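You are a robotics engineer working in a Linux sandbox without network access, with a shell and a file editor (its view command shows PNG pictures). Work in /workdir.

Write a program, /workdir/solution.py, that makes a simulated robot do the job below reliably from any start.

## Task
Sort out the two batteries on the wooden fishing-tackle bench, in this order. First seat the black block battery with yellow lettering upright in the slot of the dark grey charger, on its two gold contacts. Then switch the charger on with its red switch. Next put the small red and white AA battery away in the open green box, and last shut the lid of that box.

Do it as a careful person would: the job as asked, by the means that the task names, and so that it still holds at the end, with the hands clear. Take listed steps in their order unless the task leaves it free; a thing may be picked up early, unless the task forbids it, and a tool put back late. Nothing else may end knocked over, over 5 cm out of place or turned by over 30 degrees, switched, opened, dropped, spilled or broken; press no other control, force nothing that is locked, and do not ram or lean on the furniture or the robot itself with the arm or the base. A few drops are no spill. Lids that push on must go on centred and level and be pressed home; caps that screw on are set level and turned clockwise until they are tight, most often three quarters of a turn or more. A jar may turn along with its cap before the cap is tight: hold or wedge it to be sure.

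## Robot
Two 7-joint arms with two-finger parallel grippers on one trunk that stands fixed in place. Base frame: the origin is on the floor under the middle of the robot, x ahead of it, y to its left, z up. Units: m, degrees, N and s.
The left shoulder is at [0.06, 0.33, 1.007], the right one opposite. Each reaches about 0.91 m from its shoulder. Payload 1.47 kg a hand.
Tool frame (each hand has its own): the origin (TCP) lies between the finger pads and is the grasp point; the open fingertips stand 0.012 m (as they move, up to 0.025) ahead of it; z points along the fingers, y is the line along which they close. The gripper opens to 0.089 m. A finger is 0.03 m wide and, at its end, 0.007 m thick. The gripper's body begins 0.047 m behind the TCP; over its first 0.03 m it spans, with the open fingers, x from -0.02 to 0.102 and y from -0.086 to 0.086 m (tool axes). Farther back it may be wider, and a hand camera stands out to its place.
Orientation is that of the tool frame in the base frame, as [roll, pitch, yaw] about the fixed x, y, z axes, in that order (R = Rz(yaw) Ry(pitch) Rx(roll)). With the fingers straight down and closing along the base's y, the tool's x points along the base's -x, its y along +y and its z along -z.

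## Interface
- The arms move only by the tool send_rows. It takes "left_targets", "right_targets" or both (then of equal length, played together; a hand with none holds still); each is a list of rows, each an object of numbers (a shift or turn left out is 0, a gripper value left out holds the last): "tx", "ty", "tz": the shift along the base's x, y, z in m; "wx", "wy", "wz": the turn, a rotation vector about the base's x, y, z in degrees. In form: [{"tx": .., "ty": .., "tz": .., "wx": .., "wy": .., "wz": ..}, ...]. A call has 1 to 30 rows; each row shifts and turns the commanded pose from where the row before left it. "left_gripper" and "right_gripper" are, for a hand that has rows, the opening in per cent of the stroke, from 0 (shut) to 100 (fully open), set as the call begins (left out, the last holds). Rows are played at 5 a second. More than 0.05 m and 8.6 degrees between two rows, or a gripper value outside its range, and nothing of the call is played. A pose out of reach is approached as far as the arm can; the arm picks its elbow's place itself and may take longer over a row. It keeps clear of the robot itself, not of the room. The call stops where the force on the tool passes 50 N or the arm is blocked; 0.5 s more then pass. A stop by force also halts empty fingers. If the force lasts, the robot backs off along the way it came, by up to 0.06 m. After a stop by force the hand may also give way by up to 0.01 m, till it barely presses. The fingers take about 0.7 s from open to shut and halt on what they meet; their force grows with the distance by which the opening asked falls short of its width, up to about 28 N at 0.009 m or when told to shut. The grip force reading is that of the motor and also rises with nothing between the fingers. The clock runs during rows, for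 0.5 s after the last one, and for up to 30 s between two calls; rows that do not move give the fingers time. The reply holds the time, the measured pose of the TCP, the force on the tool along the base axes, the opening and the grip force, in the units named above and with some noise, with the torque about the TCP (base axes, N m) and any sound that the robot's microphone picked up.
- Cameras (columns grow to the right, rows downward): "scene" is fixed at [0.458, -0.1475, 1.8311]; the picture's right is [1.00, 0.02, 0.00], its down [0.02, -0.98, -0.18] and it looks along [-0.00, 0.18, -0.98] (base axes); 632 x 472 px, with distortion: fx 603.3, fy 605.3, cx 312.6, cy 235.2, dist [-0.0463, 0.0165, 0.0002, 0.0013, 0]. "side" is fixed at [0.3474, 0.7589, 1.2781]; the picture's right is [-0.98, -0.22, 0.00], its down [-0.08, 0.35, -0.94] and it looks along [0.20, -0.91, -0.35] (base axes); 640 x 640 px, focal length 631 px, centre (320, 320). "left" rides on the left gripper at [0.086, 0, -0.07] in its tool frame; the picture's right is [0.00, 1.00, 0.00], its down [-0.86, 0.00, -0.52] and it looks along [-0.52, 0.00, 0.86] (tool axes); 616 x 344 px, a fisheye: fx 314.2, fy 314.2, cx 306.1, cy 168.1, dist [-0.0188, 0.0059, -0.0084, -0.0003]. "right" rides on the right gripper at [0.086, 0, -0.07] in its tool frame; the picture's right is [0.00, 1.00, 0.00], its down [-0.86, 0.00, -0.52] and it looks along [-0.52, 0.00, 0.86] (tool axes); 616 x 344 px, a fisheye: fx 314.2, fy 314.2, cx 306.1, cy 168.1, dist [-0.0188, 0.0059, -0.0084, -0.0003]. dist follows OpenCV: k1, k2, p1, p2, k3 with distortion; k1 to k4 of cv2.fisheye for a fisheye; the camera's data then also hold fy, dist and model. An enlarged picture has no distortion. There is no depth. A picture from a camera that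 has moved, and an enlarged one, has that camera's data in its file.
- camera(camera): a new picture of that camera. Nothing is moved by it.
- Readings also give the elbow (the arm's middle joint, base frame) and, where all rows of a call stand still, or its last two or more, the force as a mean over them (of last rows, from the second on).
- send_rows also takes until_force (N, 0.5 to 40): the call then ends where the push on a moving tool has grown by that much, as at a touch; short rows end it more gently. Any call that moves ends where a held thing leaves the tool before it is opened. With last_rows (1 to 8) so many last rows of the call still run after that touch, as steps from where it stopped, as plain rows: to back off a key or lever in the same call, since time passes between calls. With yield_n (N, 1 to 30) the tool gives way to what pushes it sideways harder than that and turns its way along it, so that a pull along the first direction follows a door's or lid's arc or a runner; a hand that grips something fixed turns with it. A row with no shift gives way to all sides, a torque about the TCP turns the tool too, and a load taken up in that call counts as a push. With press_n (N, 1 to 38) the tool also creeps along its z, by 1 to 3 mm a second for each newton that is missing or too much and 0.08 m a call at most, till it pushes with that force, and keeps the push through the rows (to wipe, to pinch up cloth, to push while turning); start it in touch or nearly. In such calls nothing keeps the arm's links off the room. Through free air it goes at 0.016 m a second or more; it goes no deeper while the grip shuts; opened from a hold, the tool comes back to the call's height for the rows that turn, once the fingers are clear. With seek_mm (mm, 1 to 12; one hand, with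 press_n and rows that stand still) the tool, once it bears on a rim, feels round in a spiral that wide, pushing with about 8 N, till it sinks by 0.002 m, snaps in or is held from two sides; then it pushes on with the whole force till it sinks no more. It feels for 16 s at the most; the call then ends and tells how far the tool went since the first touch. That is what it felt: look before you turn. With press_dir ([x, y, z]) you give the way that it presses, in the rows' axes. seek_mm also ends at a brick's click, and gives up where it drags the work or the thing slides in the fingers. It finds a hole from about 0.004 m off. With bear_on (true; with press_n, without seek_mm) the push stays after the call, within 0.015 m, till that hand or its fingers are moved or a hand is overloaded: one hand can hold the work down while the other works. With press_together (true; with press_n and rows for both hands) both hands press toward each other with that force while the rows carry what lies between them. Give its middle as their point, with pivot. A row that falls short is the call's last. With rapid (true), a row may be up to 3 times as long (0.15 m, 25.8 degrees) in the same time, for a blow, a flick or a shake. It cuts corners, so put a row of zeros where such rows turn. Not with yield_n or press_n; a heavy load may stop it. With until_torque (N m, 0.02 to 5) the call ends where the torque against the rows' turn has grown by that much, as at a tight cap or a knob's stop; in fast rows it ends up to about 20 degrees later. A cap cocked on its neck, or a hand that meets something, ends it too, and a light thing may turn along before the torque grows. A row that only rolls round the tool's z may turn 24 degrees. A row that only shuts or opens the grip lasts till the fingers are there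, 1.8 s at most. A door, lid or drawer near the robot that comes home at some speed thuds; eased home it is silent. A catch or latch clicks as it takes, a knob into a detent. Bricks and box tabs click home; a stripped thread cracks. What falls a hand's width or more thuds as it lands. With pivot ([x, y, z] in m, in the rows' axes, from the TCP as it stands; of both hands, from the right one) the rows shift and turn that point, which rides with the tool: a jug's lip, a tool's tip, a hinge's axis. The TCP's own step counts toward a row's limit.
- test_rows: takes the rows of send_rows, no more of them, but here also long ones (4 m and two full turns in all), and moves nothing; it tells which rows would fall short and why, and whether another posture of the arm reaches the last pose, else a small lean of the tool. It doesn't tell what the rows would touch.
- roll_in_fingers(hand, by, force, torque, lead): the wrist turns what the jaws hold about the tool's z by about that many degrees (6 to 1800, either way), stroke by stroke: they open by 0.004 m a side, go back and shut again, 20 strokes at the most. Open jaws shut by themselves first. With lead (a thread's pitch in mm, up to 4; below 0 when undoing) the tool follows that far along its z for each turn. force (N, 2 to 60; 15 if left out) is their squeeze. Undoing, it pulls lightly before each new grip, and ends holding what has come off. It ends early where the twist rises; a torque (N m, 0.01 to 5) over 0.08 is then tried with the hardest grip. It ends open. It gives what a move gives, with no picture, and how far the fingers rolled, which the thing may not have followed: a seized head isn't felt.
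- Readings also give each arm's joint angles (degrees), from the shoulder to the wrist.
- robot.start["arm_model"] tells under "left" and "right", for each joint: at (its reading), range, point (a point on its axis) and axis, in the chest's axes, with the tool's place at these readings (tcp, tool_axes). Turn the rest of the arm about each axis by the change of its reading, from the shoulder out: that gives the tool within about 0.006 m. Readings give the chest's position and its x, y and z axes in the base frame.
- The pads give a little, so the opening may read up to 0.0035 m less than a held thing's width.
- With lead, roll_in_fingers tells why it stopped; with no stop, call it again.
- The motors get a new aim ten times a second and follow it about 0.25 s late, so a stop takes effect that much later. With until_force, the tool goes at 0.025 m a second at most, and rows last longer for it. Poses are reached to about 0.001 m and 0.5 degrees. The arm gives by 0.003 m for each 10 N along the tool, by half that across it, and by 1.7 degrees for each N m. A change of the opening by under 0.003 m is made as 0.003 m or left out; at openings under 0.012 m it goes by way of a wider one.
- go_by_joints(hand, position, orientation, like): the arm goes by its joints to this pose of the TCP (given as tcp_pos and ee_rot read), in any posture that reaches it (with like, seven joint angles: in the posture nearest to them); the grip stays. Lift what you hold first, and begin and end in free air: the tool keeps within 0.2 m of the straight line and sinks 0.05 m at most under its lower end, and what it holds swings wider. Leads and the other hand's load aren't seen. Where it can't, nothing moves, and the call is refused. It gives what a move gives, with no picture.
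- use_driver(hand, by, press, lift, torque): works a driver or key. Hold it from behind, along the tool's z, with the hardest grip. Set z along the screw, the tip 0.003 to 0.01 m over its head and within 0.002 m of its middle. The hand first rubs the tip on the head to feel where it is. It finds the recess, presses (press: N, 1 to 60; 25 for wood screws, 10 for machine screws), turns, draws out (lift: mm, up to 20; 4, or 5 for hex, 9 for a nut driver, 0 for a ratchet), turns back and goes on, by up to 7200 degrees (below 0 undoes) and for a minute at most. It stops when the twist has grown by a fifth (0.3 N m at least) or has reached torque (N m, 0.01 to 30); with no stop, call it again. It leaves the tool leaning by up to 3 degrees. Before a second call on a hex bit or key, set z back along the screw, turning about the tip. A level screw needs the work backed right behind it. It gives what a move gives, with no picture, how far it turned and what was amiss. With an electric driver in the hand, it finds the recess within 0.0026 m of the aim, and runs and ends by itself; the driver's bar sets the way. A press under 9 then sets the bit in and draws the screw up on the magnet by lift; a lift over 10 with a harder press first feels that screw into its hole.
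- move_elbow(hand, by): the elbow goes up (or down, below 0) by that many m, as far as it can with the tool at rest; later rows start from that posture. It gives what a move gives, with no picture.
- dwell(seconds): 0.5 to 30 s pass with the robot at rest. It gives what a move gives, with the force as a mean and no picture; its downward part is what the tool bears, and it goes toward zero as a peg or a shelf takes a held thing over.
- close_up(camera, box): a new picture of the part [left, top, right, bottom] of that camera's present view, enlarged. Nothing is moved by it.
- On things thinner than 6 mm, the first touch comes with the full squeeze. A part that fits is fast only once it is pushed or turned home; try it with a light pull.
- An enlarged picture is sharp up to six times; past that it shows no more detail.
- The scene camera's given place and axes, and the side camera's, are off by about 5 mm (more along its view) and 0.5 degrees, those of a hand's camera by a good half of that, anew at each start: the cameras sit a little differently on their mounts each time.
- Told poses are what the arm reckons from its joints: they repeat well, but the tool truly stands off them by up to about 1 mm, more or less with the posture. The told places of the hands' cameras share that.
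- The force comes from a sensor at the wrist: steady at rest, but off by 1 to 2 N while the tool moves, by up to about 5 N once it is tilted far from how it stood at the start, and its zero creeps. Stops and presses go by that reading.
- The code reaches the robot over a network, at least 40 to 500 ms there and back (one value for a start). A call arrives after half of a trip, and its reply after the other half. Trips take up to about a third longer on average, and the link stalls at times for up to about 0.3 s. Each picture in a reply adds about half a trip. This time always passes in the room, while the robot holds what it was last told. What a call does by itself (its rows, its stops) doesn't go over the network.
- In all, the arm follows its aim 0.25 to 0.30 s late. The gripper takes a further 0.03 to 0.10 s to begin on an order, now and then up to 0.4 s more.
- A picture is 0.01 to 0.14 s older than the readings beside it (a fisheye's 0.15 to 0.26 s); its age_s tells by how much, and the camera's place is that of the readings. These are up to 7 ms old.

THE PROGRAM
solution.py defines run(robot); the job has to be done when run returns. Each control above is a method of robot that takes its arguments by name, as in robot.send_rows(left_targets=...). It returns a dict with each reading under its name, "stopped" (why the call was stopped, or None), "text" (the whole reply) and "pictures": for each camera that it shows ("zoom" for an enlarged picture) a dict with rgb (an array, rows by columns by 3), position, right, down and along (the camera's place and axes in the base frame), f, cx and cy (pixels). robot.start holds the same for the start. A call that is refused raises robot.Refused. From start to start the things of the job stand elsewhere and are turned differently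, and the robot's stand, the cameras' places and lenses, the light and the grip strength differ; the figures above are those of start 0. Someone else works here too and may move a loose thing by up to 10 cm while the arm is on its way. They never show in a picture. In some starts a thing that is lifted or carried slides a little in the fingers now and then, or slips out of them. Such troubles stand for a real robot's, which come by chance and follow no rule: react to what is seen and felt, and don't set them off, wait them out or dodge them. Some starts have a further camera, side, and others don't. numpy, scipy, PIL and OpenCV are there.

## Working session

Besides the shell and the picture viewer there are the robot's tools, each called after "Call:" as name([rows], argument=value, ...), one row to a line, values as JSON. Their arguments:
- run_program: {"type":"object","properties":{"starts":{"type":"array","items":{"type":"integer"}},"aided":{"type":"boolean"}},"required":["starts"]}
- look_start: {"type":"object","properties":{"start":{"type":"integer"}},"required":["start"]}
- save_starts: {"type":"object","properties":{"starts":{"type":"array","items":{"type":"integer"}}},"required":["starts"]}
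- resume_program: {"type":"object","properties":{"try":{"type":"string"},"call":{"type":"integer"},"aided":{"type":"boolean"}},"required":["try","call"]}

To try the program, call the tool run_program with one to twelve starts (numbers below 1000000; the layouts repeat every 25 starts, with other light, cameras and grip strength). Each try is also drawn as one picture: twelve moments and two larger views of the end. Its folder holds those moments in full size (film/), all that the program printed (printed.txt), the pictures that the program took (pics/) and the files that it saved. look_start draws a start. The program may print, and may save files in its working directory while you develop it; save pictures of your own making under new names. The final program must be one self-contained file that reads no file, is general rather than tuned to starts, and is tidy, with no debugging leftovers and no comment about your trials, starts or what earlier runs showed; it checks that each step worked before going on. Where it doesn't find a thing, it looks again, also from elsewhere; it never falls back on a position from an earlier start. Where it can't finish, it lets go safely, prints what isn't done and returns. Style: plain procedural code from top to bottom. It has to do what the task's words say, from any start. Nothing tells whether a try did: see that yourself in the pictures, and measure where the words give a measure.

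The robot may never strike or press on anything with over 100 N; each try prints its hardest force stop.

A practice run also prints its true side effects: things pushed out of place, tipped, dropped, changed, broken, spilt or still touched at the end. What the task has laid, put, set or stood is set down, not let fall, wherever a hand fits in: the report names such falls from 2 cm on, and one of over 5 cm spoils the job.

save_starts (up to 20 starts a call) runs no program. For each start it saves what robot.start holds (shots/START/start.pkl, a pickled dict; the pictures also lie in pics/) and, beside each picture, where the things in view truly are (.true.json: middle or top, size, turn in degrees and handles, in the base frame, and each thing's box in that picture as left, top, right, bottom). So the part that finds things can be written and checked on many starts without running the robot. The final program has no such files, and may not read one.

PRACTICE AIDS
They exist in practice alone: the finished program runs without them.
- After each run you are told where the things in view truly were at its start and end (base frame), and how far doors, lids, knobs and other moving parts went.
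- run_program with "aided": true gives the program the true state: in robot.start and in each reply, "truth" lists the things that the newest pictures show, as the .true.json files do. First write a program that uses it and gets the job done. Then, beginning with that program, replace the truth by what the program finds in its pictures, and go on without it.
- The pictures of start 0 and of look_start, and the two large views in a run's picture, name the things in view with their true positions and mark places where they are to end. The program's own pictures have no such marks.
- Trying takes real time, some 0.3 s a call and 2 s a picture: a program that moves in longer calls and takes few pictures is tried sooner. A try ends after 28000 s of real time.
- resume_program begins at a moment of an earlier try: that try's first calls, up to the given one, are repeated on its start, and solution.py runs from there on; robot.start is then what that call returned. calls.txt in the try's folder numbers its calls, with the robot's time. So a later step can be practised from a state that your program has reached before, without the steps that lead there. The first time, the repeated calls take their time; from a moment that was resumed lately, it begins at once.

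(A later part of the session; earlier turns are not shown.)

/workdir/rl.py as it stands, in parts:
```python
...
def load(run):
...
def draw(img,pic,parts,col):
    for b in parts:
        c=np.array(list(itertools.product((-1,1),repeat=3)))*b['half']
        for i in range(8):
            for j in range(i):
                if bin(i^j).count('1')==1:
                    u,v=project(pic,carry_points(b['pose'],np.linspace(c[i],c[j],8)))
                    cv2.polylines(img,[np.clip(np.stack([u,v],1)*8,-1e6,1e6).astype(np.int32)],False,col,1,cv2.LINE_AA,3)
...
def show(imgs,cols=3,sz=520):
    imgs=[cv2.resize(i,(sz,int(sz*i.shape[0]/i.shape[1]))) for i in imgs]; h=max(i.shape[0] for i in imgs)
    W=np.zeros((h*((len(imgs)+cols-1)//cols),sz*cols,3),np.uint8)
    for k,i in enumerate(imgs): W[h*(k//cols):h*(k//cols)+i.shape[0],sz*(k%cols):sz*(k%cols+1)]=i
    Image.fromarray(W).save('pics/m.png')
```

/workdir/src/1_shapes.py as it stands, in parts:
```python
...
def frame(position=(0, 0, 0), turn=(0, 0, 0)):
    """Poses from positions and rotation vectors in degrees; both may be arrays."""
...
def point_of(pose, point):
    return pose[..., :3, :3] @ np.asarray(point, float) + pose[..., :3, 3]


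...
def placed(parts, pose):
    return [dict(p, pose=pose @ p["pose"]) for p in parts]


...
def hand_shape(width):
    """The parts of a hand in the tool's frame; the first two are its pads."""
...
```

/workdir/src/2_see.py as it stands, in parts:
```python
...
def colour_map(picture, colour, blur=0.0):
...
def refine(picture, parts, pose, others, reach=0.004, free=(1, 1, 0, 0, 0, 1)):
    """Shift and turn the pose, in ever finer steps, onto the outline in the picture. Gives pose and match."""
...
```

```bash
cd /workdir && cat src/4_act.py; cat mk.sh
```

```text
# ---------------------------------------------------------------- moving

FULLY_OPEN = 0.0887


def call(job, control, **arguments):
    try:
        reply = getattr(job["robot"], control)(**arguments)
    except job["robot"].Refused as refusal:
        raise RuntimeError(f"{control} was refused: {refusal}")
    if "left_tcp_pos" in reply:
        job["reading"] = reply
    job["heard"] += str(reply.get("heard", ""))
    return reply


def pose_in(reading, hand):
    turn = Rotation.from_euler("xyz", reading[hand + "_ee_rot"], degrees=True).as_rotvec(degrees=True)
    return frame(reading[hand + "_tcp_pos"], turn)


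def tool_pose(job, hand):
    return pose_in(job["reading"], hand)


def width_of(job, hand):
    return job["reading"][hand + "_width"]


def still(count):
    return [{"tz": 0.0}] * count


def rows_through(poses):
    steps = np.hstack([np.diff(poses[:, :3, 3], axis=0), turn_between(poses[:-1], poses[1:])])
    return [dict(zip(("tx", "ty", "tz", "wx", "wy", "wz"), step.tolist())) for step in steps]


def move(job, hand, poses, step=0.03, touch=None):
    """Play rows through these poses. With touch (N), the move may end early; gives why it stopped, or None."""
    start = tool_pose(job, hand)
    rows = rows_through(np.array([start, *interpolate(job, hand, [start, *poses], step)])) + still(2)
    guard = {"until_force": touch} if touch else {}
    for first in range(0, len(rows), 30):
        stopped = call(job, "send_rows", **{hand + "_targets": rows[first:first + 30]}, **guard)["stopped"]
        if stopped:
            return stopped
    return None


def is_at(job, hand, pose, distance, angle):
    now = tool_pose(job, hand)
    return gap(now, pose) < distance and np.linalg.norm(turn_between(now, pose)) < angle


def reach(job, hand, poses, step=0.03, touch=None):
    """A move that has to arrive; a small miss is made up for."""
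    stopped = move(job, hand, poses, step, touch)
    if not stopped and not is_at(job, hand, poses[-1], 0.002, 1) and is_at(job, hand, poses[-1], 0.03, 10):
        stopped = move(job, hand, poses[-1:], step, touch)
    if stopped:
        raise RuntimeError(f"the {hand} hand was held up: {stopped}")
    if not is_at(job, hand, poses[-1], 0.005, 3):
        raise RuntimeError(f"the {hand} hand fell short of its aim")


def set_opening(job, hand, width):
    percent = float(np.clip(100 * width / FULLY_OPEN, 0, 100))
    call(job, "send_rows", **{hand + "_targets": still(5), hand + "_gripper": percent})


def load_of(job, hand):
    """The parts of what the hand holds, in the tool's frame."""
    held = job["held"]
    return placed(shape(held["name"]), held["in_tool"]) if held and held["hand"] == hand else []


def travel(job, hand, goal):
    load = load_of(job, hand)
    way = route(job, hand, tool_pose(job, hand), goal, width_of(job, hand), obstacles(job), load)
    if way is None:
        raise RuntimeError(f"there is no clear way for the {hand} hand")
    reach(job, hand, way, 0.02 if load else 0.035)


def roomiest(job, hand, poses):
    """The first of these tool poses with ample room, or else the one with the most."""
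    room = clearance(job, hand, poses, width_of(job, hand), obstacles(job), load_of(job, hand))
    if room.max() < 0.003:
        raise RuntimeError(f"there is no room for the {hand} hand")
    return poses[np.minimum(room, 0.02).argmax()]


def rest_pose(hand):
    return from_coordinates([0.27, 0.36 if hand == "left" else -0.36, 1.13, 0, 0, 0])


def park(job, hand):
    """Take the hand back beside the bench and give the arm its elbow-up posture again."""
    rest = rest_pose(hand)
    if not is_at(job, hand, rest, 0.01, 5):
        travel(job, hand, rest)
    joints = solve_arm(job, hand, rest[None])[0][0]
    if np.abs(joints - job["reading"][hand + "_joint angles"]).max() > 20:
        call(job, "go_by_joints", hand=hand, position=rest[:3, 3].tolist(), orientation=[180, 0, 0], like=joints.tolist())
    if width_of(job, hand) < 0.085:
        set_opening(job, hand, FULLY_OPEN)


def press(job, hand, aim, forces, enough):
    """Set the shut fingers down at about this pose and press harder and harder till enough(height above it)."""
    def height():
        return tool_pose(job, hand)[2, 3] - aim[2, 3]

    reach(job, hand, [shifted(aim, (0, 0, 0.03))], 0.01, touch=3)
    touched = move(job, hand, [shifted(aim, (0, 0, -0.012))], 0.002, touch=2)
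    done = False
    for force in forces if touched and height() < 0.012 else ():
        move(job, hand, [shifted(tool_pose(job, hand), (0, 0, -0.004 - 0.0006 * force))], 0.001, touch=force)
        done = enough(height())
        if done:
            break
    reach(job, hand, [shifted(aim, (0, 0, 0.05))], 0.01)
    return done


# ---------------------------------------------------------------- looking

FOUND = 0.5


def from_hand(job, hand, picture, tool):
    """A hand camera's picture with its place set right, and with the hand that it shows."""
    parts = [dict(p, colour="slot") for p in hand_shape(width_of(job, hand))] + load_of(job, hand)
    return dict(picture, position=picture["position"] - tool[:3, :3] @ job["lens_errors"][hand], hand=placed(parts, tool))


def hand_view(job, hand):
    picture = call(job, "camera", camera=hand)["pictures"][hand]
    return from_hand(job, hand, picture, tool_pose(job, hand))


def close_view(job, hand, point, radius):
    """An enlarged picture from a hand's camera of what lies within this radius of a point."""
    lens = job["robot"].start["pictures"][hand]
    camera = tool_pose(job, hand) @ job["mounts"][hand]
    now = dict(lens, position=camera[:3, 3], right=camera[:3, 0], down=camera[:3, 1], along=camera[:3, 2])
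    u, v = project(now, np.asarray(point))
    half = lens["f"] * np.arctan(radius / np.linalg.norm(point - camera[:3, 3]))
    rows, columns = lens["rgb"].shape[:2]
    box = np.clip([u - half, v - half, u + half, v + half], 0, [columns, rows] * 2).round().astype(int)
    if min(box[2:] - box[:2]) < 30:
        return hand_view(job, hand)
    picture = call(job, "close_up", camera=hand, box=box.tolist())["pictures"]["zoom"]
    return from_hand(job, hand, picture, tool_pose(job, hand))


def scene_view(job):
    picture = call(job, "camera", camera="scene")["pictures"]["scene"]
    return dict(picture, position=picture["position"] + job["scene_offset"])


def find(job, picture, name):
    """Search one picture for a thing and note where it is. Tells whether it was there."""
    others = obstacles(job, [name, "lantern"])
    lids = (LID_OPEN, 0) if name == "box" else (job["lid"],)
    pose, score, lid = max((search(picture, name, shape(name, lid), others, [np.eye(4)]) + (lid,) for lid in lids),
                           key=lambda fit: fit[1])
    if score < FOUND:
        return False
    job["things"][name], job["lid"] = pose, lid
    follow_stowed(job)
    return True


def lookouts(job):
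    """Pictures of the bench: from the scene camera, then from the hands at several places."""
    picture = scene_view(job)
    job["bare"] = bare_wood(picture)
    yield picture
    for hand, x, y, lean in (("left", 0.5, 0.15, 40), ("right", 0.46, -0.12, 40), ("left", 0.66, 0.1, 30),
                             ("right", 0.6, -0.12, 25), ("left", 0.55, 0.33, 30)):
        travel(job, hand, from_coordinates([x, y, 1.1, 0, -lean, 0]))
        picture = hand_view(job, hand)
        park(job, hand)
        yield picture


def survey(job):
    """Find the charger, the box and the batteries that are still loose; what stays unseen is forgotten."""
    missing = [name for name in ("charger", "box", "block", "cell") if name not in job["stowed"]]
    for name in ("block", "cell"):
        if name in missing:
            job["things"].pop(name, None)
    for picture in lookouts(job):
        missing = [name for name in missing if not find(job, picture, name)]
        if not missing:
            return
    for name in missing:
        job["things"].pop(name, None)


def follow_stowed(job):
    for name, (holder, within) in job["stowed"].items():
        if holder in job["things"]:
            job["things"][name] = job["things"][holder] @ within


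def need(job, *names):
    for name in names:
        if name not in job["things"]:
            raise RuntimeError(f"the {name} is nowhere to be seen")


def look_at(job, hand, name):
    """Correct a thing's pose from close by and give the picture. Fails if it is no longer about where it was."""
    parts, pose = shape(name, job["lid"]), job["things"][name]
    if name == "box":
        picture = hand_view(job, hand)
    else:
        radius = {"block": 0.075, "cell": 0.055, "charger": 0.11}[name]
        picture = close_view(job, hand, point_of(pose, parts[0]["pose"][:3, 3]), radius)
    others = obstacles(job, [name, "lantern"])
    fit, score = max((refine(picture, parts, pose, others, reach) for reach in (0.005, 0.012)), key=lambda fit: fit[1])
    if score < FOUND or gap(fit, pose) > 0.02:
        raise RuntimeError(f"the {name} is not where it was")
    job["things"][name] = fit
    follow_stowed(job)
    return picture


def first_look(job):
    """Set the hand cameras right by their fingers and the scene camera by them, and find the lantern."""
    start = job["robot"].start["pictures"]
    near, views = [], [dict(picture) for picture in start.values()]
    for hand in HANDS:
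        reach(job, hand, [frame(rest_pose(hand)[:3, 3] + (0.13, 0, 0.02), (0, -50, 0)) @ DOWN])
        views.append(hand_view(job, hand))
        reach(job, hand, [rest_pose(hand)])
        tool = pose_in(job["robot"].start, hand)
        job["lens_errors"][hand] = lens_error([dict(start[hand]), views[-1]], tool, width_of(job, hand))
        near.append(from_hand(job, hand, start[hand], tool))
    offsets, scene = [], dict(start["scene"])
    for name in ("charger", "box", "block", "cell"):
        if find(job, scene, name):
            for picture in near:
                pose = job["things"][name]
                fit, score = refine(picture, shape(name, job["lid"]), pose, obstacles(job, [name]), 0.01)
                if score > 0.65 and gap(fit, pose) < 0.03:
                    offsets.append(fit[:3, 3] - pose[:3, 3])
    if len(offsets) >= 3:
        job["scene_offset"] = np.median(offsets, 0)
    lantern = find_lantern(views)
    if lantern is not None:
        job["things"]["lantern"] = lantern


# ---------------------------------------------------------------- taking and leaving

def check_grip(job):
    held = job["held"]
    if abs(width_of(job, held["hand"]) - held["across"] + 0.0015) > 0.004:
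        raise RuntimeError(f"the {held['name']} is not in the fingers as it should be")


def take(job, name, plan):
    """Go to a thing, looking again at each stage, grip it and lift it clear."""
    hand, things = plan["hand"], job["things"]
    set_opening(job, hand, plan["take"])
    travel(job, hand, backed_off(things[name] @ plan["pose"], 0.08, plan["slant"]))
    for height in (0.04 if name == "block" else 0.022, 0):
        look_at(job, hand, name)
        aim = things[name] @ plan["pose"]
        level = backed_off(aim, tool_pose(job, hand)[2, 3] - aim[2, 3], plan["slant"])
        reach(job, hand, [level, backed_off(aim, height, plan["slant"])], 0.005, touch=3)
    if name == "block":
        look_at(job, hand, name)
        if gap(things[name] @ plan["pose"], aim) > 0.004:
            raise RuntimeError("the block is not between the fingers")
    set_opening(job, hand, 0)
    job["held"] = dict(plan, name=name, in_tool=np.linalg.inv(plan["pose"]))
    del things[name]
    check_grip(job)
    clear = shifted(tool_pose(job, hand), (0, 0, 0.008))
    reach(job, hand, [clear, backed_off(clear, 0.027, plan["slant"])], 0.008)
    check_grip(job)


def holding_at(job, pose, above=0.0):
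    """The tool pose that holds the load so far above this pose."""
    return shifted(pose @ np.linalg.inv(job["held"]["in_tool"]), (0, 0, above))


def lower(job, pose):
    """Bring what is held down onto this pose by touch. Gives how far above the pose it came to rest."""
    hand = job["held"]["hand"]
    check_grip(job)
    stopped = move(job, hand, [holding_at(job, pose, 0.008)], 0.004, touch=3)
    stopped = stopped or move(job, hand, [holding_at(job, pose, -0.012)], 0.0015, touch=3)
    check_grip(job)
    if not stopped:
        raise RuntimeError(f"the {job['held']['name']} met nothing to rest on")
    return tool_pose(job, hand)[2, 3] - holding_at(job, pose)[2, 3]


def let_go(job):
    held = job["held"]
    hand = held["hand"]
    job["things"][held["name"]] = tool_pose(job, hand) @ held["in_tool"]
    set_opening(job, hand, held["leave"])
    job["held"] = None
    reach(job, hand, [shifted(tool_pose(job, hand), (0, 0, 0.07))], 0.012)


def set_aside(job, spot):
    """Stand what is held on a free spot of the bench."""
    hand = job["held"]["hand"]
    travel(job, hand, holding_at(job, spot, 0.035))
    if lower(job, spot) > 0.02:
        raise RuntimeError(f"something is in the way of the {job['held']['name']}")
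    let_go(job)
    park(job, hand)


def fetch(job, name, holder, goals, without):
    """Get a battery into a hand that can bring it to its holder, by way of a free spot if need be."""
    for _ in range(3):
        need(job, name, holder)
        plan = plan_delivery(job, name, goals(job), obstacles(job, without))
        if plan is None:
            raise RuntimeError(f"there is no way to grip the {name}")
        within = np.linalg.inv(job["things"][holder]) @ plan["goal"]
        take(job, name, plan)
        if plan["final"]:
            return plan["hand"], within
        set_aside(job, plan["goal"])
        survey(job)
    raise RuntimeError(f"the {name} can't be brought within reach")


def free_the_hand(job):
    """Set down what is still held after a setback, where it stands or else on a free spot."""
    held = job["held"]
    hand = held["hand"]
    call(job, "send_rows", **{hand + "_targets": still(6)})
    load = tool_pose(job, hand) @ held["in_tool"]
    if width_of(job, hand) < 0.006:
        job["held"] = None
    elif load[2, 3] < BENCH + 0.005:
        let_go(job)
    else:
        held["across"] = width_of(job, hand)
        reach(job, hand, [shifted(tool_pose(job, hand), (0, 0, 0.025))], 0.01)
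        yaw = np.degrees(np.arctan2(load[1, 0], load[0, 0]))
        places = free_places(job, held["name"], load[:3, 3])
        if not places:
            raise RuntimeError("there is no free spot on the bench")
        tool = roomiest(job, hand, holding_at(job, frame(places, (0, 0, yaw)), 0.035))
        set_aside(job, shifted(tool @ held["in_tool"], (0, 0, -0.035)))


def withdraw(job):
    """End with both hands empty and beside the bench."""
    if job["held"]:
        free_the_hand(job)
    for hand in HANDS:
        if tool_pose(job, hand)[2, 3] < BENCH + 0.2:
            ways = np.array([backed_off(tool_pose(job, hand), 0.04, slant) for slant in (0, 1)])
            room = clearance(job, hand, ways, width_of(job, hand), obstacles(job, ["block", "cell"]))
            move(job, hand, [ways[room.argmax()]], 0.01)
        park(job, hand)


# ---------------------------------------------------------------- the four steps

def seat_block(job):
    survey(job)
    hand, within = fetch(job, "block", "charger", slot_poses, ["block", "charger"])
    things = job["things"]
    above = holding_at(job, things["charger"] @ within, 0.02)
    back = -above[:3, 0] * (1, 1, 0) / np.linalg.norm(above[:2, 0])
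    ways = [distance * back + (0, aside, up) for up in (0, 0.04, 0.1) for distance in (0.135, 0.11) for aside in (0, 0.04, -0.04, 0.08)]
    travel(job, hand, roomiest(job, hand, shifted(above, ways)))
    look_at(job, hand, "charger")
    goal = things["charger"] @ within
    travel(job, hand, holding_at(job, goal, 0.04))
    if lower(job, goal) > 0.014:
        raise RuntimeError("the block came to rest on the slot's rim")
    let_go(job)
    look_at(job, hand, "charger")
    set_opening(job, hand, 0)
    top = point_of(things["charger"], (0, 0, SLOT_FLOOR + BLOCK_SIZE[2]))
    if not press(job, hand, tip_at(tool_pose(job, hand), top), (6, 12), lambda height: abs(height) < 0.004):
        raise RuntimeError("the block does not sit on the slot's floor")
    job["stowed"]["block"] = ("charger", within)
    follow_stowed(job)


def display_lit(job, hand):
    """Look at the charger from above its front and tell whether its display shows figures."""
    views = job["things"]["charger"] @ frame([(-0.09, y, z) for z in (0.13, 0.16, 0.2) for y in (0, 0.04)], (0, -30, 0)) @ DOWN
    travel(job, hand, roomiest(job, hand, views))
    picture = look_at(job, hand, "charger")
    x, y = np.meshgrid(np.linspace(-0.071, -0.053, 25), np.linspace(-0.003, 0.043, 60))
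    points = carry_points(job["things"]["charger"], np.stack([x.ravel(), y.ravel(), np.full(x.size, 0.0305)], -1))
    light = sample(colour_map(picture, "light"), picture, points)
    return np.mean(light < np.percentile(light, 80) - 0.45) > 0.04


def switch_on(job):
    survey(job)
    need(job, "charger")
    plan = plan_rocker(job)
    if plan is None:
        raise RuntimeError("the switch is out of reach")
    hand, tool = plan
    if not display_lit(job, hand):
        set_opening(job, hand, 0)
        aim = job["things"]["charger"] @ tool
        travel(job, hand, shifted(aim, (0, 0, 0.05)))
        job["heard"] = ""
        press(job, hand, aim, (6, 12, 20, 29, 38), lambda height: "click" in job["heard"])
        travel(job, hand, shifted(aim, (-0.03, 0, 0.09)))
        set_opening(job, hand, FULLY_OPEN)
        if not display_lit(job, hand):
            raise RuntimeError("the display stays blank")


def stow_cell(job):
    survey(job)
    hand, within = fetch(job, "cell", "box", box_poses, ["cell"])
    things = job["things"]
    travel(job, hand, holding_at(job, things["box"] @ within, 0.068))
    look_at(job, hand, "box")
    goal = things["box"] @ within
    reach(job, hand, [holding_at(job, goal, 0.06)], 0.01)
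    if lower(job, goal) > 0.02:
        raise RuntimeError("the cell did not reach the bottom of the box")
    let_go(job)
    look_at(job, hand, "cell")
    job["stowed"]["cell"] = ("box", np.linalg.inv(things["box"]) @ things["cell"])


def shut_lid(job):
    survey(job)
    need(job, "box")
    plan = plan_lid(job)
    if plan is None:
        raise RuntimeError("the lid is out of reach")
    hand, arc = plan
    set_opening(job, hand, CAGE)
    travel(job, hand, shifted(job["things"]["box"] @ arc[0], (0, 0, 0.045)))
    look_at(job, hand, "box")
    box = job["things"]["box"]
    reach(job, hand, [shifted(box @ arc[0], (0, 0, 0.035)), box @ arc[0]], 0.005, touch=3)
    move(job, hand, box @ arc[1:], 0.006, touch=12)
    end = tool_pose(job, hand)
    reach(job, hand, [shifted(end, box[:3, :3] @ (0, -0.012, up)) for up in (0.004, 0.04)], 0.004)
    job["lid"] = 0
    set_opening(job, hand, 0)
    side = np.sign(point_of(arc[-1], (0, 0, fingertip(0)))[0])
    aim = box @ tip_at(arc[-1], (0.036 * side, -0.045, HINGE[2]))
    if not press(job, hand, aim, (6, 12, 20, 29, 38), lambda height: abs(height) < 0.004):
        raise RuntimeError("the lid does not go home")
    reach(job, hand, [shifted(aim, (0, 0, 0.12))], 0.015)
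    look_at(job, hand, "box")


def run(robot):
    job = {"robot": robot, "reading": robot.start, "things": {}, "stowed": {}, "held": None, "lid": LID_OPEN,
           "heard": "", "scene_offset": np.zeros(3), "lens_errors": {}, "arms": {}, "mounts": {}}
    for hand in HANDS:
        lens = robot.start["pictures"][hand]
        camera = frame(lens["position"])
        camera[:3, :3] = np.array([lens["right"], lens["down"], lens["along"]]).T
        job["mounts"][hand] = np.linalg.inv(tool_pose(job, hand)) @ camera
        job["lens_errors"][hand] = np.zeros(3)
        job["arms"][hand] = read_arm(robot.start, hand)
    for step in (first_look, seat_block, switch_on, stow_cell, shut_lid, withdraw):
        for _ in range(8):
            try:
                withdraw(job)
                step(job)
                break
            except RuntimeError as trouble:
                print(f"{step.__name__}: {trouble}")
        else:
            print("not done:", step.__name__)
            return
    print("All done.")
cd /workdir; cat src/[1-4]_*.py > final.py; if [ "$1" = final ]; then cp final.py solution.py; else cat final.py src/9_dev.py > solution.py; fi
```

```bash
cd /workdir && cat src/9_dev.py
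```

```text
# ---- development hooks
import pickle as _pk, time as _tm
VERBOSE=False
_D={'n':0,'truth':{},'t0':_tm.process_time()}
_KEY={'block':'sounder battery','cell':'aa battery','box':'lure box','charger':'battery charger bay'}
def _log(*a): print('[%d]'%_D['n'],*a)
def _terr(name,p):
    t=_D['truth'].get(_KEY.get(name))
    if not t: return 'at %s'%(p[:3,3].round(3),)
    xy=(t.get('centre') or t['top'])[:2]; yaw=t['yaw']+(90 if name=='charger' else 0); m=180 if name in('block','cell') else 360
    return 'err %s %.1f'%(((p[:2,3]-xy)*1000).round(1),(np.degrees(np.arctan2(p[1,0],p[0,0]))-yaw+m/2)%m-m/2)
def _why(s): return '' if not s else 'TOUCH' if 'changed by' in s else 'SLIP '+s[8:17] if 'left the tool' in s else s[:150]
_call=call
def call(job,control,**k):
    r=_call(job,control,**k); _D['n']+=1
    if r.get('pictures'):
        old=_D['truth']; _D['truth']={t['name']:t for t in r.get('truth',[])}
        pic=list(r['pictures'].values())[0]
        st={a:job[a] for a in('things','held','lid','stowed','lens_errors','scene_offset')}
        _pk.dump(dict(pic={a:b for a,b in pic.items() if a!='rgb'},cam=k['camera'],truth=r.get('truth'),state=st,tool={h:(tool_pose(job,h),width_of(job,h)) for h in HANDS}),open('p%03d.pkl'%_D['n'],'wb'))
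        hd=job['held']
        if hd and _KEY[hd['name']] in _D['truth']:
            t=_D['truth'][_KEY[hd['name']]]; c=point_of(tool_pose(job,hd['hand'])@hd['in_tool'],shape(hd['name'])[0]['pose'][:3,3]); d=(np.array(t['centre'])-c)*1000
            if np.abs(d).max()>2.5 or t['tilt']>2: _log('HELD off',d.round(1),'tilt',t['tilt'])
    h='left' if 'left_targets' in k else 'right' if 'right_targets' in k else None
    if h and control=='send_rows' and (r['stopped'] or 'heard' in r or 'press_n' in k or VERBOSE):
        _log('  ',h[0],r[h+'_tcp_pos'],'F',r[h+'_contact_force'],'w',r[h+'_width'],k.get('press_n',''),r.get('heard',''),_why(r['stopped']),'t=%.1f'%r['clock'],r[h+'_joint angles'] if VERBOSE else '')
    return r
_refine=refine
def refine(*a,**k):
    r=_refine(*a,**k)
    if not(len(a)>4 and a[4]==0.012 and r[1]<_D['score']): _D['score']=r[1]; _D['fit']=r[0]
    return r
_search=search
def search(pic,name,*a):
    r=_search(pic,name,*a); _D.setdefault('s',[]).append(round(float(r[1]),2)); return r
_find=find
def find(job,pic,name,*a):
    _D['s']=[]; ok=_find(job,pic,name,*a)
    if not ok or max(_D['s'])<0.65 or VERBOSE: _log('find',name,_D['s'],ok and _terr(name,job['things'][name]))
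    return ok
_look=look_at
def look_at(job,hand,name,*a,**k):
    try: return _look(job,hand,name,*a,**k)
    finally: _log('look',hand[0],name,'%.2f'%_D['score'],_terr(name,_D['fit']))
_take=take
def take(job,name,plan):
    _log('take',name,plan['hand'],'final' if plan['final'] else 'STAGE','room %.3f'%plan['room'],'w',plan['across'],'slant',plan['slant'],to_coordinates(job,plan['hand'],job['things'][name]@plan['pose']).round(2),'->',to_coordinates(job,plan['hand'],plan['goal']@plan['pose']).round(2),_terr(name,job['things'][name]))
    _take(job,name,plan); _log('lifted t=%.1f'%job['reading']['clock'],job['reading'][plan['hand']+'_grip_force'])
_lower=lower
def lower(job,pose,*a,**k):
    h=job['held']['hand']; close_view(job,h,point_of(tool_pose(job,h),(0,0,0.02)),0.07)
    r=_lower(job,pose,*a,**k); _log('lower',round(r,4)); return r
_press=press
def press(job,hand,aim,forces,enough):
    def e(h): _log('press height %.4f'%h); return enough(h)
    return _press(job,hand,aim,forces,e)
_lens=lens_error
def lens_error(*a):
    r=_lens(*a); _log('lens',(r*1000).round(1),'%.2f'%_D['score']); return r
_first=first_look
def first_look(job):
    _first(job); _log('offset',job['scene_offset'].round(4),'lantern',(job['things']['lantern']-job['things']['charger'])[:2,3].round(3) if 'lantern' in job['things'] else None)
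_run=run
def run(robot):
    np.set_printoptions(suppress=True,linewidth=200); _run(robot); print('cpu %.0f'%(_tm.process_time()-_D['t0']))
_run2=run
def run(robot):
    import sys,io
    o=sys.stdout; sys.stdout=open('log.txt','w',buffering=1)
    try: _run2(robot)
    finally:
        sys.stdout.close(); sys.stdout=o; print(''.join(l[:110].rstrip()+'\n' for l in open('log.txt') if not l.startswith('[')))
```

```bash
cd /workdir && cut -c1-220 runs/008_start23/log.txt; echo ------; cut -c1-200 runs/008_start8/log.txt | tail -40; echo -----;  cut -c1-200 runs/008_start16/log.txt | tail -32
```

```text
[6] lens [0. 0. 0.] 0.69
[9] lens [-2.3 -1.8 -0.4] 0.86
[9] offset [-0.0089 -0.001  -0.    ] lantern [-0.147 -0.517]
[10] take block left STAGE room 0.012 w 0.07 slant 1 [   0.48   -0.08    0.84  -53.98   10.52 -101.03] -> [   0.54    0.04    0.84  -42.13   35.35 -130.  ] err [-4.  -0.3] -2.0
[13] look l block 0.71 err [-5.1  2.7] -0.9
[15] look l block 0.75 err [-0.3  3.8] -0.6
[17] look l block 0.75 err [0.6 9.2] -0.7
seat_block: the block is not between the fingers
[20] take block left STAGE room 0.014 w 0.07 slant 1 [  0.48  -0.08   0.84 -54.19   9.38 -99.82] -> [   0.54    0.04    0.84  -42.13   35.35 -130.  ] err [-4.3 -0.3] -0.8
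[23] look l block 0.70 err [-5.3  2.6] -0.7
[25] look l block 0.76 err [-0.6  4.2] -0.5
[27] look l block 0.84 err [0.7 9.1] -0.9
seat_block: the block is not between the fingers
[31] take block left final room 0.022 w 0.07 slant 0 [  0.48  -0.09   0.84 -29.6    4.88 -99.36] -> [  0.76   0.15   0.88   0.   -30.     0.  ] err [-4.3 -0.8] -0.4
[34] look l block 0.73 err [-0.2  7.5] -0.4
[36] look l block 0.74 err [0.2 7.2] -0.4
[38] look l block 0.73 err [1.3 9.3] -0.1
[40] lifted t=120.6 27.5
[41]    l [0.569, 0.0524, 0.8792] F [0.0, -0.3, 0.1] w 0.0   SLIP in row 15 t=124.5 
seat_block: the left hand was held up: stopped in row 15 (left hand): the held thing left the tool; the commanded pose is now the measured one
[47] take block left final room 0.030 w 0.07 slant 0 [  0.55   0.03   0.84 -23.66  -8.07 -71.18] -> [  0.76   0.15   0.88  -0.03 -25.    -0.07] err [-3.5 -0.8] -1.2
[50] look l block 0.72 err [-2.5  6.1] -0.8
[52] look l block 0.68 err [-2.8  6.9] -1.0
[54] look l block 0.57 err [-2.4  9.2] -0.7
[56] lifted t=156.8 27.8
[58] HELD off [ 7.7 -0.2  0.2] tilt 0
[58] look l charger 0.58 err [-2.5 -4.9] -0.4
[60] HELD off [ 7.3 -1.   0.2] tilt 1
[61]    l [0.7647, 0.1453, 0.8917] F [-0.5, -0.6, -1.4] w 0.0703   TOUCH t=166.1 
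[61] lower 0.0156
seat_block: the block came to rest on the slot's rim
[65] HELD off [ 7.1 -0.1 -0. ] tilt 0
[67]    l [0.6165, -0.0705, 0.8437] F [-0.3, -0.4, -1.9] w 0.0699   TOUCH t=178.7 
[67] lower -0.0004
[72] take block left final room 0.030 w 0.07 slant 0 [  0.62  -0.07   0.84  -0.48 -30.    -0.91] -> [  0.76   0.15   0.88  -0.16 -30.    -0.31] err [-4.3 -1.3] -0.9
[75] look l block 0.78 err [-5.9  1. ] -0.2
[77] look l block 0.73 err [-7.5  1.2] -0.5
[79] look l block 0.77 err [-6.4  2. ] -0.2
[81] lifted t=209.6 28.1
[83] HELD off [ 8.4 -0.3 -0.8] tilt 0
[83] look l charger 0.61 err [-3. -5.] -0.4
[85] HELD off [ 8.3 -0.5 -0.7] tilt 0
[86]    l [0.7627, 0.1446, 0.8929] F [-0.4, -0.9, -1.6] w 0.0699   TOUCH t=218.9 
[86] lower 0.0164
seat_block: the block came to rest on the slot's rim
[90] HELD off [ 8.6  0.  -1.1] tilt 0
[91]    l [0.5357, 0.0304, 0.8604] F [-0.3, -0.4, 0.1] w 0.0703   TOUCH t=228.8 
[91] lower 0.0159
[95] take block left final room 0.030 w 0.07 slant 0 [  0.54   0.03   0.84  -0.31 -25.    -0.72] -> [  0.76   0.15   0.88  -0.1  -25.    -0.23] err [-3.7 -1.3] -0.7
[98] look l block 0.67 err [-6.2  1.1] -0.6
[100] look l block 0.60 err [-7.9  0.9] -0.6
[102] look l block 0.58 err [-10.3   2. ] -1.2
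[104] lifted t=256.6 27.8
[106] HELD off [ 7.9 -0.   0.2] tilt 0
[106] look l charger 0.59 err [-2.6 -5.8] -0.6
[108] HELD off [ 8.1 -0.3  1.1] tilt 1
[109]    l [0.7648, 0.145, 0.8918] F [-0.5, -1.0, -0.9] w 0.0699   TOUCH t=265.6 
[109] lower 0.0157
seat_block: the block came to rest on the slot's rim
[113] HELD off [ 7.1 -0.5 -3.4] tilt 2
[115]    l [0.637, -0.0496, 0.8483] F [-0.4, -0.4, -1.2] w 0.0699   TOUCH t=277.3 
[115] lower 0.0042
[119] take block left final room 0.030 w 0.07 slant 0 [  0.64  -0.05   0.84  -0.53 -30.    -1.02] -> [  0.76   0.15   0.88  -0.14 -30.    -0.26] err [-3.4 -1.8] -0.0
[122] look l block 0.76 err [-6.1  1. ] 0.1
[124] look l block 0.76 err [-7.3  0.8] -0.3
[126] look l block 0.78 err [-6.1  1.7] 0.0
[128] lifted t=307.2 27.6
[130] HELD off [ 8.3  0.2 -1. ] tilt 1
[130] look l charger 0.61 err [-3.  -5.4] -0.5
[132] HELD off [ 7.6 -0.3 -3.1] tilt 1
[133]    l [0.7635, 0.145, 0.896] F [-0.1, -0.6, -1.0] w 0.0699   TOUCH t=316.3 
[133] lower 0.0195
seat_block: the block came to rest on the slot's rim
[137] HELD off [ 7.7 -0.2 -3.7] tilt 1
[139]    l [0.536, 0.0296, 0.8479] F [-0.5, -0.3, -1.7] w 0.0699   TOUCH t=328.5 
[139] lower 0.0034
[143] take block left final room 0.030 w 0.07 slant 0 [  0.54   0.03   0.84  -0.46 -25.    -1.06] -> [  0.76   0.15   0.88  -0.11 -25.    -0.24] err [-2.9 -0.8] -1.1
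[146] look l block 0.69 err [-6.   1.3] -0.8
[148] look l block 0.61 err [-7.   1.5] -0.9
[150] look l block 0.57 err [-9.5  4.2] -0.6
[152] lifted t=355.8 28.2
[153]    l [0.5956, 0.1038, 0.8809] F [-0.5, -0.6, 0.7] w 0.0   SLIP in row 7  t=358.0 
seat_block: the left hand was held up: stopped in row 7 (left hand): the held thing left the tool; the commanded pose is now the measured one
not done: seat_block
cpu 62
------
[5] lens [-3.5 -0.9  7.5] 0.76
[8] lens [-1.   2.1 -1.5] 0.72
[8] offset [ 0.0044 -0.0003 -0.    ] lantern [-0.144 -0.509]
[9] take block left final room 0.012 w 0.07 slant 0 [  0.51  -0.1    0.84 -23.46 -18.69 -51.46] -> [  0.76   0.15   0.88  -0.   -30.    -0.  ] err [-0.3  1.1] -0.5
[12] look l block 0.96 err [-1.4 -0.4] 0.6
[14] look l block 0.95 err [-1.7 -0.6] 0.6
[16] look l block 0.94 err [-1.9 -0.4] 0.6
[18] lifted t=53.1 28.3
[20] look l charger 0.97 err [ 0.1 -1.8] 0.0
[24]    l [0.7662, 0.1484, 0.8767] F [0.3, -0.1, -2.4] w 0.0699   TOUCH t=69.6 
[24] lower 0.0002
[27] look l charger 0.97 err [-0.7 -1.6] 0.3
[30]    l [0.7689, 0.1484, 0.9116] F [0.4, 0.0, 0.0] w 0.0   TOUCH t=82.6 
[31]    l [0.769, 0.1482, 0.9116] F [0.3, 0.0, 0.3] w 0.0   TOUCH t=84.8 
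[31] press height 0.0016
[38] look l charger 0.99 err [-0.6 -1.2] 0.4
[42]    l [0.7142, 0.1136, 0.8662] F [0.2, 0.0, 1.0] w 0.0   TOUCH t=117.7 
[43]    l [0.7151, 0.1137, 0.8626] F [0.6, 0.4, 1.7] w 0.0  click TOUCH t=120.2 
[43] press height -0.0031
[48] look l charger 0.99 err [-0.8 -1.2] 0.3
[51] take cell right final room 0.016 w 0.0142 slant 0 [ 0.4   0.18  0.83 -0.   -0.   58.12] -> [  0.64  -0.06   0.83   0.     0.   -92.46] err [-0.9 -2.8] 1.1
[54] look r cell 1.00 err [-1.3 -0.9] -0.0
[56] look r cell 0.96 err [-2.9 -3.4] 0.0
[59] lifted t=162.3 27.7
[62] HELD off [-0.5 -4.8  0.5] tilt 0
[62] look r box 0.67 err [2.5 0.6] -0.3
[64] HELD off [ 0.1 -4.8  0.8] tilt 0
[66]    r [0.641, -0.06, 0.8349] F [0.2, 0.1, 0.9] w 0.014   TOUCH t=181.2 
[66] lower -0.0001
[69] look r cell 0.95 err [0.7 3. ] 0.2
[77] look r box 0.77 err [1.2 3.2] 0.3
[81]    r [0.5956, -0.0969, 0.9275] F [0.4, 0.6, 0.4] w 0.0497  thud  t=225.2 
[84]    r [0.6089, -0.0886, 0.9067] F [0.1, 0.6, 0.2] w 0.0   TOUCH t=231.4 
shut_lid: the lid does not go home
[93] look r box 0.89 err [0.  1.8] 0.5
-----
[48] press height 0.0005
[56] look l charger 0.91 err [0.9 1.2] 0.1
[60]    l [0.7139, 0.0659, 0.8653] F [0.2, 0.4, 1.4] w 0.0   TOUCH t=185.4 
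[61]    l [0.7143, 0.0658, 0.8612] F [0.6, 0.2, 2.0] w 0.0  click TOUCH t=188.3 
[61] press height -0.0042
[66] look l charger 0.89 err [1. 2.] 0.5
[69] take cell left final room 0.015 w 0.0142 slant 0 [ 0.64  0.18  0.83 -0.   -0.   25.55] -> [   0.45   -0.16    0.83    0.     -0.   -200.8 ] err [-2.9  0.4] 0.5
[72] look l cell 0.98 err [-1.4  0.6] 0.0
[74] look l cell 0.92 err [-1.6 -0. ] 0.4
[77] lifted t=226.9 21.8
[80] look l box 0.50 err [1.4 1.7] 0.8
stow_cell: the box is not where it was
[86]    l [0.5204, -0.0307, 0.8272] F [0.1, 0.0, 0.9] w 0.0141   TOUCH t=251.0 
[86] lower 0.0002
[93] take cell right final room 0.016 w 0.0142 slant 0 [  0.52  -0.03   0.83  -0.     0.   -21.37] -> [  0.45  -0.16   0.83   0.    -0.   159.21] err [-0.7 -0.1] -0.4
[96] look r cell 0.99 err [-2.7 -1.1] 0.1
[98] look r cell 0.90 err [-5.1 -0.3] 0.6
[101] lifted t=292.3 21.8
[104] HELD off [-5.   2.4  0.8] tilt 33
[104] look r box 0.67 err [-1.9  1.5] 1.3
[106] HELD off [-5.3  1.9  0.1] tilt 33
[108]    r [0.4438, -0.1577, 0.835] F [0.1, -0.7, 0.9] w 0.0144   TOUCH t=309.5 
[108] lower 0.0
[111] look r cell 0.88 err [ 1.4 -0.4] 0.2
[119] look r box 0.89 err [1.4 2.4] 1.6
[122]    r [0.433, -0.1131, 0.8844] F [0.4, -0.3, 0.0] w 0.0502  thud  t=348.3 
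[126]    r [0.4307, -0.1119, 0.8858] F [0.5, -0.3, 0.4] w 0.0   TOUCH t=360.0 
[127]    r [0.4308, -0.1118, 0.8856] F [0.3, -1.0, 1.6] w 0.0   TOUCH t=361.5 
[127] press height 0.0024
[130] look r box 0.92 err [-0.6  0.2] 0.5
All done.
cpu 78
```

View /workdir/runs/008_start23/film.png

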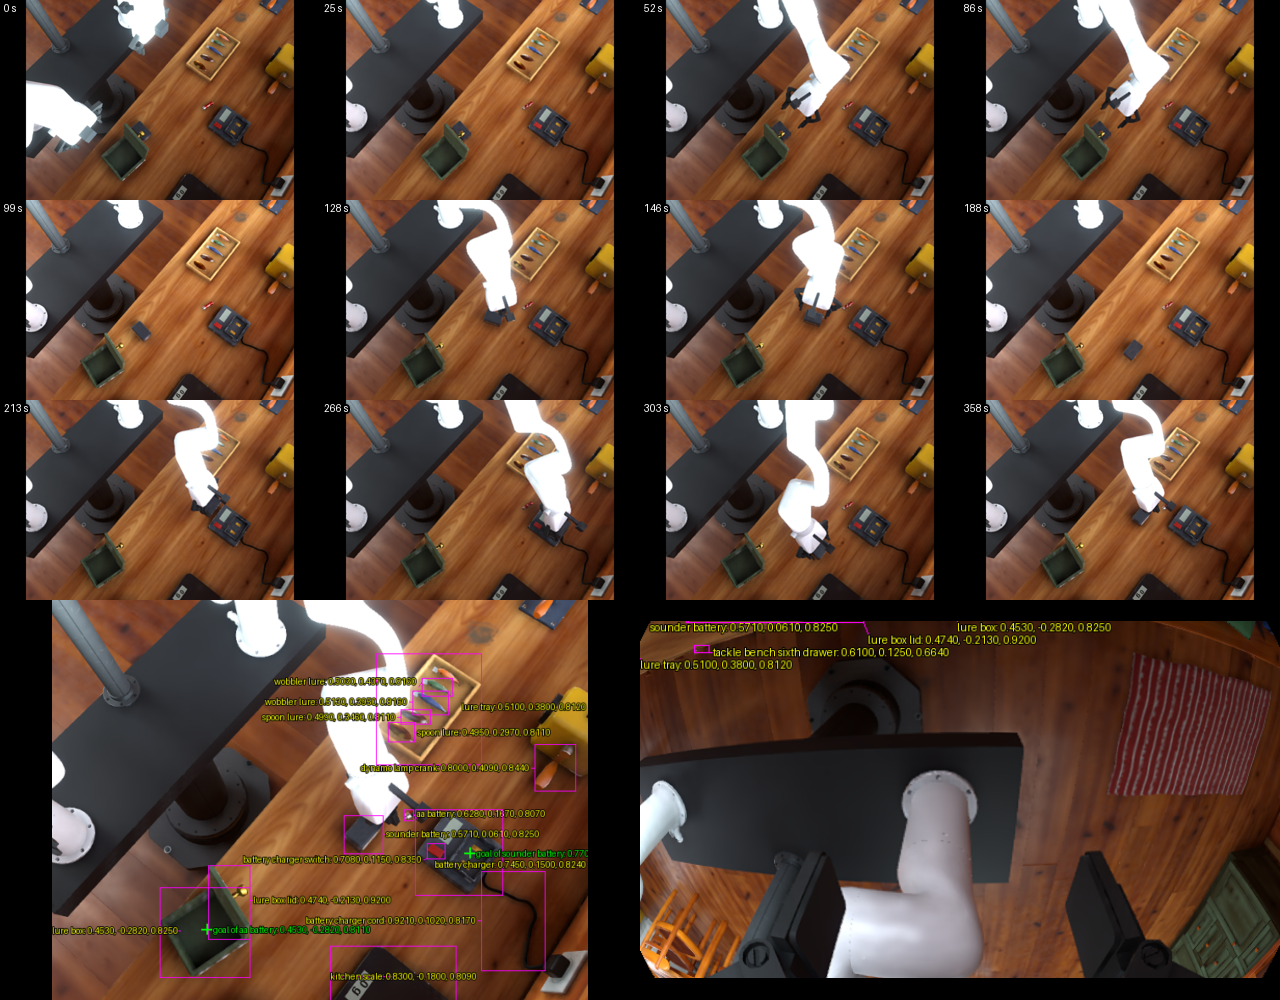

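```bash
cd /workdir && cat rl.py reg.py ov.py; ls runs/008_start23 | head -50; ls runs/008_start23/pics | head -20; sed -n 1,32p runs/008_start23/calls.txt | cut -c1-200
```

```text
# load a run's pictures with their pickled meta
import sys,pickle,glob,os,json
exec(open('src/1_shapes.py').read()+open('src/2_see.py').read()+open('src/3_plan.py').read())
from PIL import Image
np.set_printoptions(suppress=True,linewidth=200,precision=4)
def load(run):
    ps=sorted(glob.glob(f'{run}/p[0-9]*.pkl')); fs=sorted(f for f in glob.glob(f'{run}/pics/*.png') if not os.path.basename(f).startswith('000'))
    out={}
    for p,f in zip(ps,fs):
        d=pickle.load(open(p,'rb')); d['pic']['rgb']=np.array(Image.open(f).convert('RGB')); d['file']=f
        if d['cam'] in HANDS:
            T,w=d['tool'][d['cam']]; hd=d['state']['held']; ld=placed(shape(hd['name']),hd['in_tool']) if hd and hd['hand']==d['cam'] else []
            d['pic']['hand']=placed([dict(q,colour='slot') for q in hand_shape(w)]+ld,T); d['pic']['position']=d['pic']['position']-T[:3,:3]@d['state']['lens_errors'][d['cam']]
        else: d['pic']['position']=d['pic']['position']+d['state']['scene_offset']
        out[int(os.path.basename(p)[1:-4])]=d
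    return out
def tp(d):
    T={t['name']:t for t in d['truth'] or []}; o={}
    for n,k in [('block','sounder battery'),('cell','aa battery'),('box','lure box')]:
        if k in T: o[n]=frame((*T[k]['centre'][:2],T[k]['foot_top_z'][0]),(0,0,T[k]['yaw']))
    if 'battery charger bay' in T:
        b=T['battery charger bay']; o['charger']=frame((*b['top'][:2],0.8),(0,0,b['yaw']+90))
    return o
def draw(img,pic,parts,col):
    for b in parts:
        c=np.array(list(itertools.product((-1,1),repeat=3)))*b['half']
        for i in range(8):
            for j in range(i):
                if bin(i^j).count('1')==1:
                    u,v=project(pic,carry_points(b['pose'],np.linspace(c[i],c[j],8)))
                    cv2.polylines(img,[np.clip(np.stack([u,v],1)*8,-1e6,1e6).astype(np.int32)],False,col,1,cv2.LINE_AA,3)
def drawpairs(img,pic,pairs):
    for c,i,o,w,_ in pairs:
        for P,col in((i,(0,255,0)),(o,(0,0,255))):
            if len(P):
                for u,v in zip(*project(pic,P)): cv2.circle(img,(int(u),int(v)),2,col,-1)
def show(imgs,cols=3,sz=520):
    imgs=[cv2.resize(i,(sz,int(sz*i.shape[0]/i.shape[1]))) for i in imgs]; h=max(i.shape[0] for i in imgs)
    W=np.zeros((h*((len(imgs)+cols-1)//cols),sz*cols,3),np.uint8)
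    for k,i in enumerate(imgs): W[h*(k//cols):h*(k//cols)+i.shape[0],sz*(k%cols):sz*(k%cols+1)]=i
    Image.fromarray(W).save('pics/m.png')
# reg.py 'runs glob' name : replay the close looks against the truth
from rl import *
import re
def looks(pattern,name):
    for run in sorted(glob.glob('runs/'+pattern)):
        ns=[int(m.group(1)) for m in re.finditer(r'\[(\d+)\] look . '+name,open(run+'/log.txt').read())]
        if not ns: continue
        D=load(run)
        for n in ns:
            d=D[n]; T=tp(d)
            if name in T and gap(T[name],d['state']['things'][name])<0.02: yield run,n,d,T[name]
if __name__=='__main__':
    name=sys.argv[2]; out=[]
    for run,n,d,t in looks(sys.argv[1],name):
        job=d['state']; others=obstacles(job,[name,'lantern'])
        fit,sc=max((refine(d['pic'],shape(name,job['lid']),job['things'][name],others,r) for r in(0.005,0.012)),key=lambda f:f[1])
        e=(np.linalg.inv(t)@fit)[:2,3]*1000; a=(turn_between(t,fit)[2]+90)%180-90
        out.append('%s:%d %.2f(%.0f,%.0f,%.0f)'%(run.split('start')[1],n,sc,*e,a))
    print('  '.join(out))
# ov.py run n:name ...   overlay of the fit's sample points
from rl import *
imgs=[];cache={}
for a in sys.argv[1:]:
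    run,n,name=a.split(':'); run=glob.glob('runs/'+run)[0]; D=cache.setdefault(run,None) or load(run); cache[run]=D
    d=D[int(n)]; pic=d['pic']; img=pic['rgb'].copy(); job=d['state']
    if name in job['things']:
        others=obstacles(job,[name,'lantern']); parts=shape(name,job['lid'])
        fit,sc=refine(pic,parts,job['things'][name],others,0.006)
        drawpairs(img,pic,outline(pic,parts,fit,others,0.003)); print(a,round(sc,2))
    imgs.append(img)
show(imgs,3,520)
calls.txt
film
film.png
log.txt
p005.pkl
p008.pkl
p010.pkl
p013.pkl
p015.pkl
p017.pkl
p020.pkl
p023.pkl
p025.pkl
p027.pkl
p031.pkl
p034.pkl
p036.pkl
p038.pkl
p047.pkl
p050.pkl
p052.pkl
p054.pkl
p058.pkl
p060.pkl
p065.pkl
p072.pkl
p075.pkl
p077.pkl
p079.pkl
p083.pkl
p085.pkl
p090.pkl
p095.pkl
p098.pkl
p100.pkl
p102.pkl
p106.pkl
p108.pkl
p113.pkl
p119.pkl
p122.pkl
p124.pkl
p126.pkl
p130.pkl
p132.pkl
p137.pkl
p143.pkl
p146.pkl
p148.pkl
p150.pkl
000_left.json
000_left.png
000_right.json
000_right.png
000_scene.json
000_scene.png
000_side.json
000_side.png
007_left.json
007_left.png
011_right.json
011_right.png
014_scene.json
014_scene.png
018_zoom.json
018_zoom.png
021_zoom.json
021_zoom.png
023_zoom.json
023_zoom.png
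1 6.3 s send_rows
2 12.7 s send_rows
3 13.9 s go_by_joints
4 16.5 s send_rows
5 16.6 s camera
6 19.3 s send_rows
7 22.0 s send_rows
8 22.1 s camera
9 24.7 s send_rows
10 29.0 s camera
11 42.7 s send_rows
12 47.3 s send_rows
13 47.3 s close_up
14 51.5 s send_rows
15 51.6 s close_up
16 56.2 s send_rows
17 56.3 s close_up
18 58.5 s send_rows
19 63.1 s send_rows
20 63.1 s camera
21 77.5 s send_rows
22 82.2 s send_rows
23 82.2 s close_up
24 86.5 s send_rows
25 86.5 s close_up
26 91.1 s send_rows
27 91.2 s close_up
28 93.4 s send_rows
29 98.0 s send_rows
30 99.2 s go_by_joints
31 99.3 s camera
32 104.9 s send_rows
```

```bash
cd /workdir && export OMP_NUM_THREADS=1 OPENBLAS_NUM_THREADS=1 && grep -h "lens" runs/00[5-8]_*/log.txt | paste - - | head -40; cat > tl.py <<'E'
from rl import *
run=sys.argv[1]; D=load(run); st=pickle.load(open('shots/%s/start.pkl'%run.split('start')[1],'rb'))
imgs=[]
for n,d in D.items():
    if n>9 or d['cam']=='scene': continue
    h=d['cam']; p0=dict(st['pictures'][h]); 
    tool=frame(st[h+'_tcp_pos'],Rotation.from_euler('xyz',st[h+'_ee_rot'],degrees=True).as_rotvec(degrees=True)); w=st[h+'_width']
    pictures=[p0,d['pic']]
    steady = dict(pictures[0], maps={"casing": np.min([colour_map(p, "casing") for p in pictures], 0)})
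    parts = hand_shape(w)
    pads = [dict(pad, colour="casing", rounding=0.001) for pad in parts[:2]]
    fit, score = refine(steady, pads, tool, placed(parts[2:], tool), 0.005, (1, 1, 1, 0, 0, 0))
    print(h,point_of(np.linalg.inv(tool), fit[:3, 3])*1000,score)
    for im in (p0['rgb'].copy(),d['pic']['rgb'].copy(),(np.dstack([steady['maps']['casing']]*3)*200).astype(np.uint8)):
        draw(im,steady,placed(pads,fit),(0,255,0)); imgs.append(im)
show(imgs,3,616)
E
python tl.py runs/008_start23
```

```text
[5] lens [-5.4  1.3  2.4] 1.00	[8] lens [ 0.1 -2.2 -1.3] 0.91
[6] lens [-0.8 -0.7  3.7] 0.95	[9] lens [ 6.9 -0.  -4.2] 0.83
[5] lens [-3.9  0.5  1.8] 0.94	[8] lens [ 2.2 -0.8 -5.9] 0.80
[5] lens [-3.   1.1 -0.9] 0.97	[8] lens [ 0.  -1.1 -6.7] 0.75
[5] lens [-0.3  0.7 -3.5] 0.99	[8] lens [-1.7 -2.6 -3.4] 0.90
[5] lens [ 1.3 -0.3 -3. ] 0.93	[8] lens [ 1.3 -1.4 -2.5] 0.91
[5] lens [-0.7  1.6 -1.7] 0.99	[8] lens [ 2.4 -0.7 -1.5] 0.93
[5] lens [-4.  -1.5  4.6] 0.97	[8] lens [-1.3  0.2 -1.5] 0.84
[5] lens [-2.1 -4.  -1.9] 0.95	[8] lens [-0.2 -1.4 -0.1] 0.92
[5] lens [ 4.5  0.2 -0.3] 0.99	[8] lens [-0.9  1.4 -3. ] 0.69
[6] lens [0. 0. 0.] 0.69	[9] lens [-2.3 -1.8 -0.4] 0.86
[5] lens [-2.8 -1.   1.9] 0.97	[8] lens [ 7.6  0.2 -3.1] 0.80
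[5] lens [-2.6 -0.9 -2.2] 0.97	[8] lens [ 4.9 -5.6 -7. ] 0.85
[5] lens [-3.5 -0.9  7.5] 0.76	[8] lens [-1.   2.1 -1.5] 0.72
[5] lens [-0.3 -1.2  1.8] 0.96	[8] lens [-5.7 -0.6  0.5] 0.93
left [  4.6812   3.9171 -11.3889] 0.6901846668726016
right [-2.3483 -1.7702 -0.445 ] 0.8581275528739609
```

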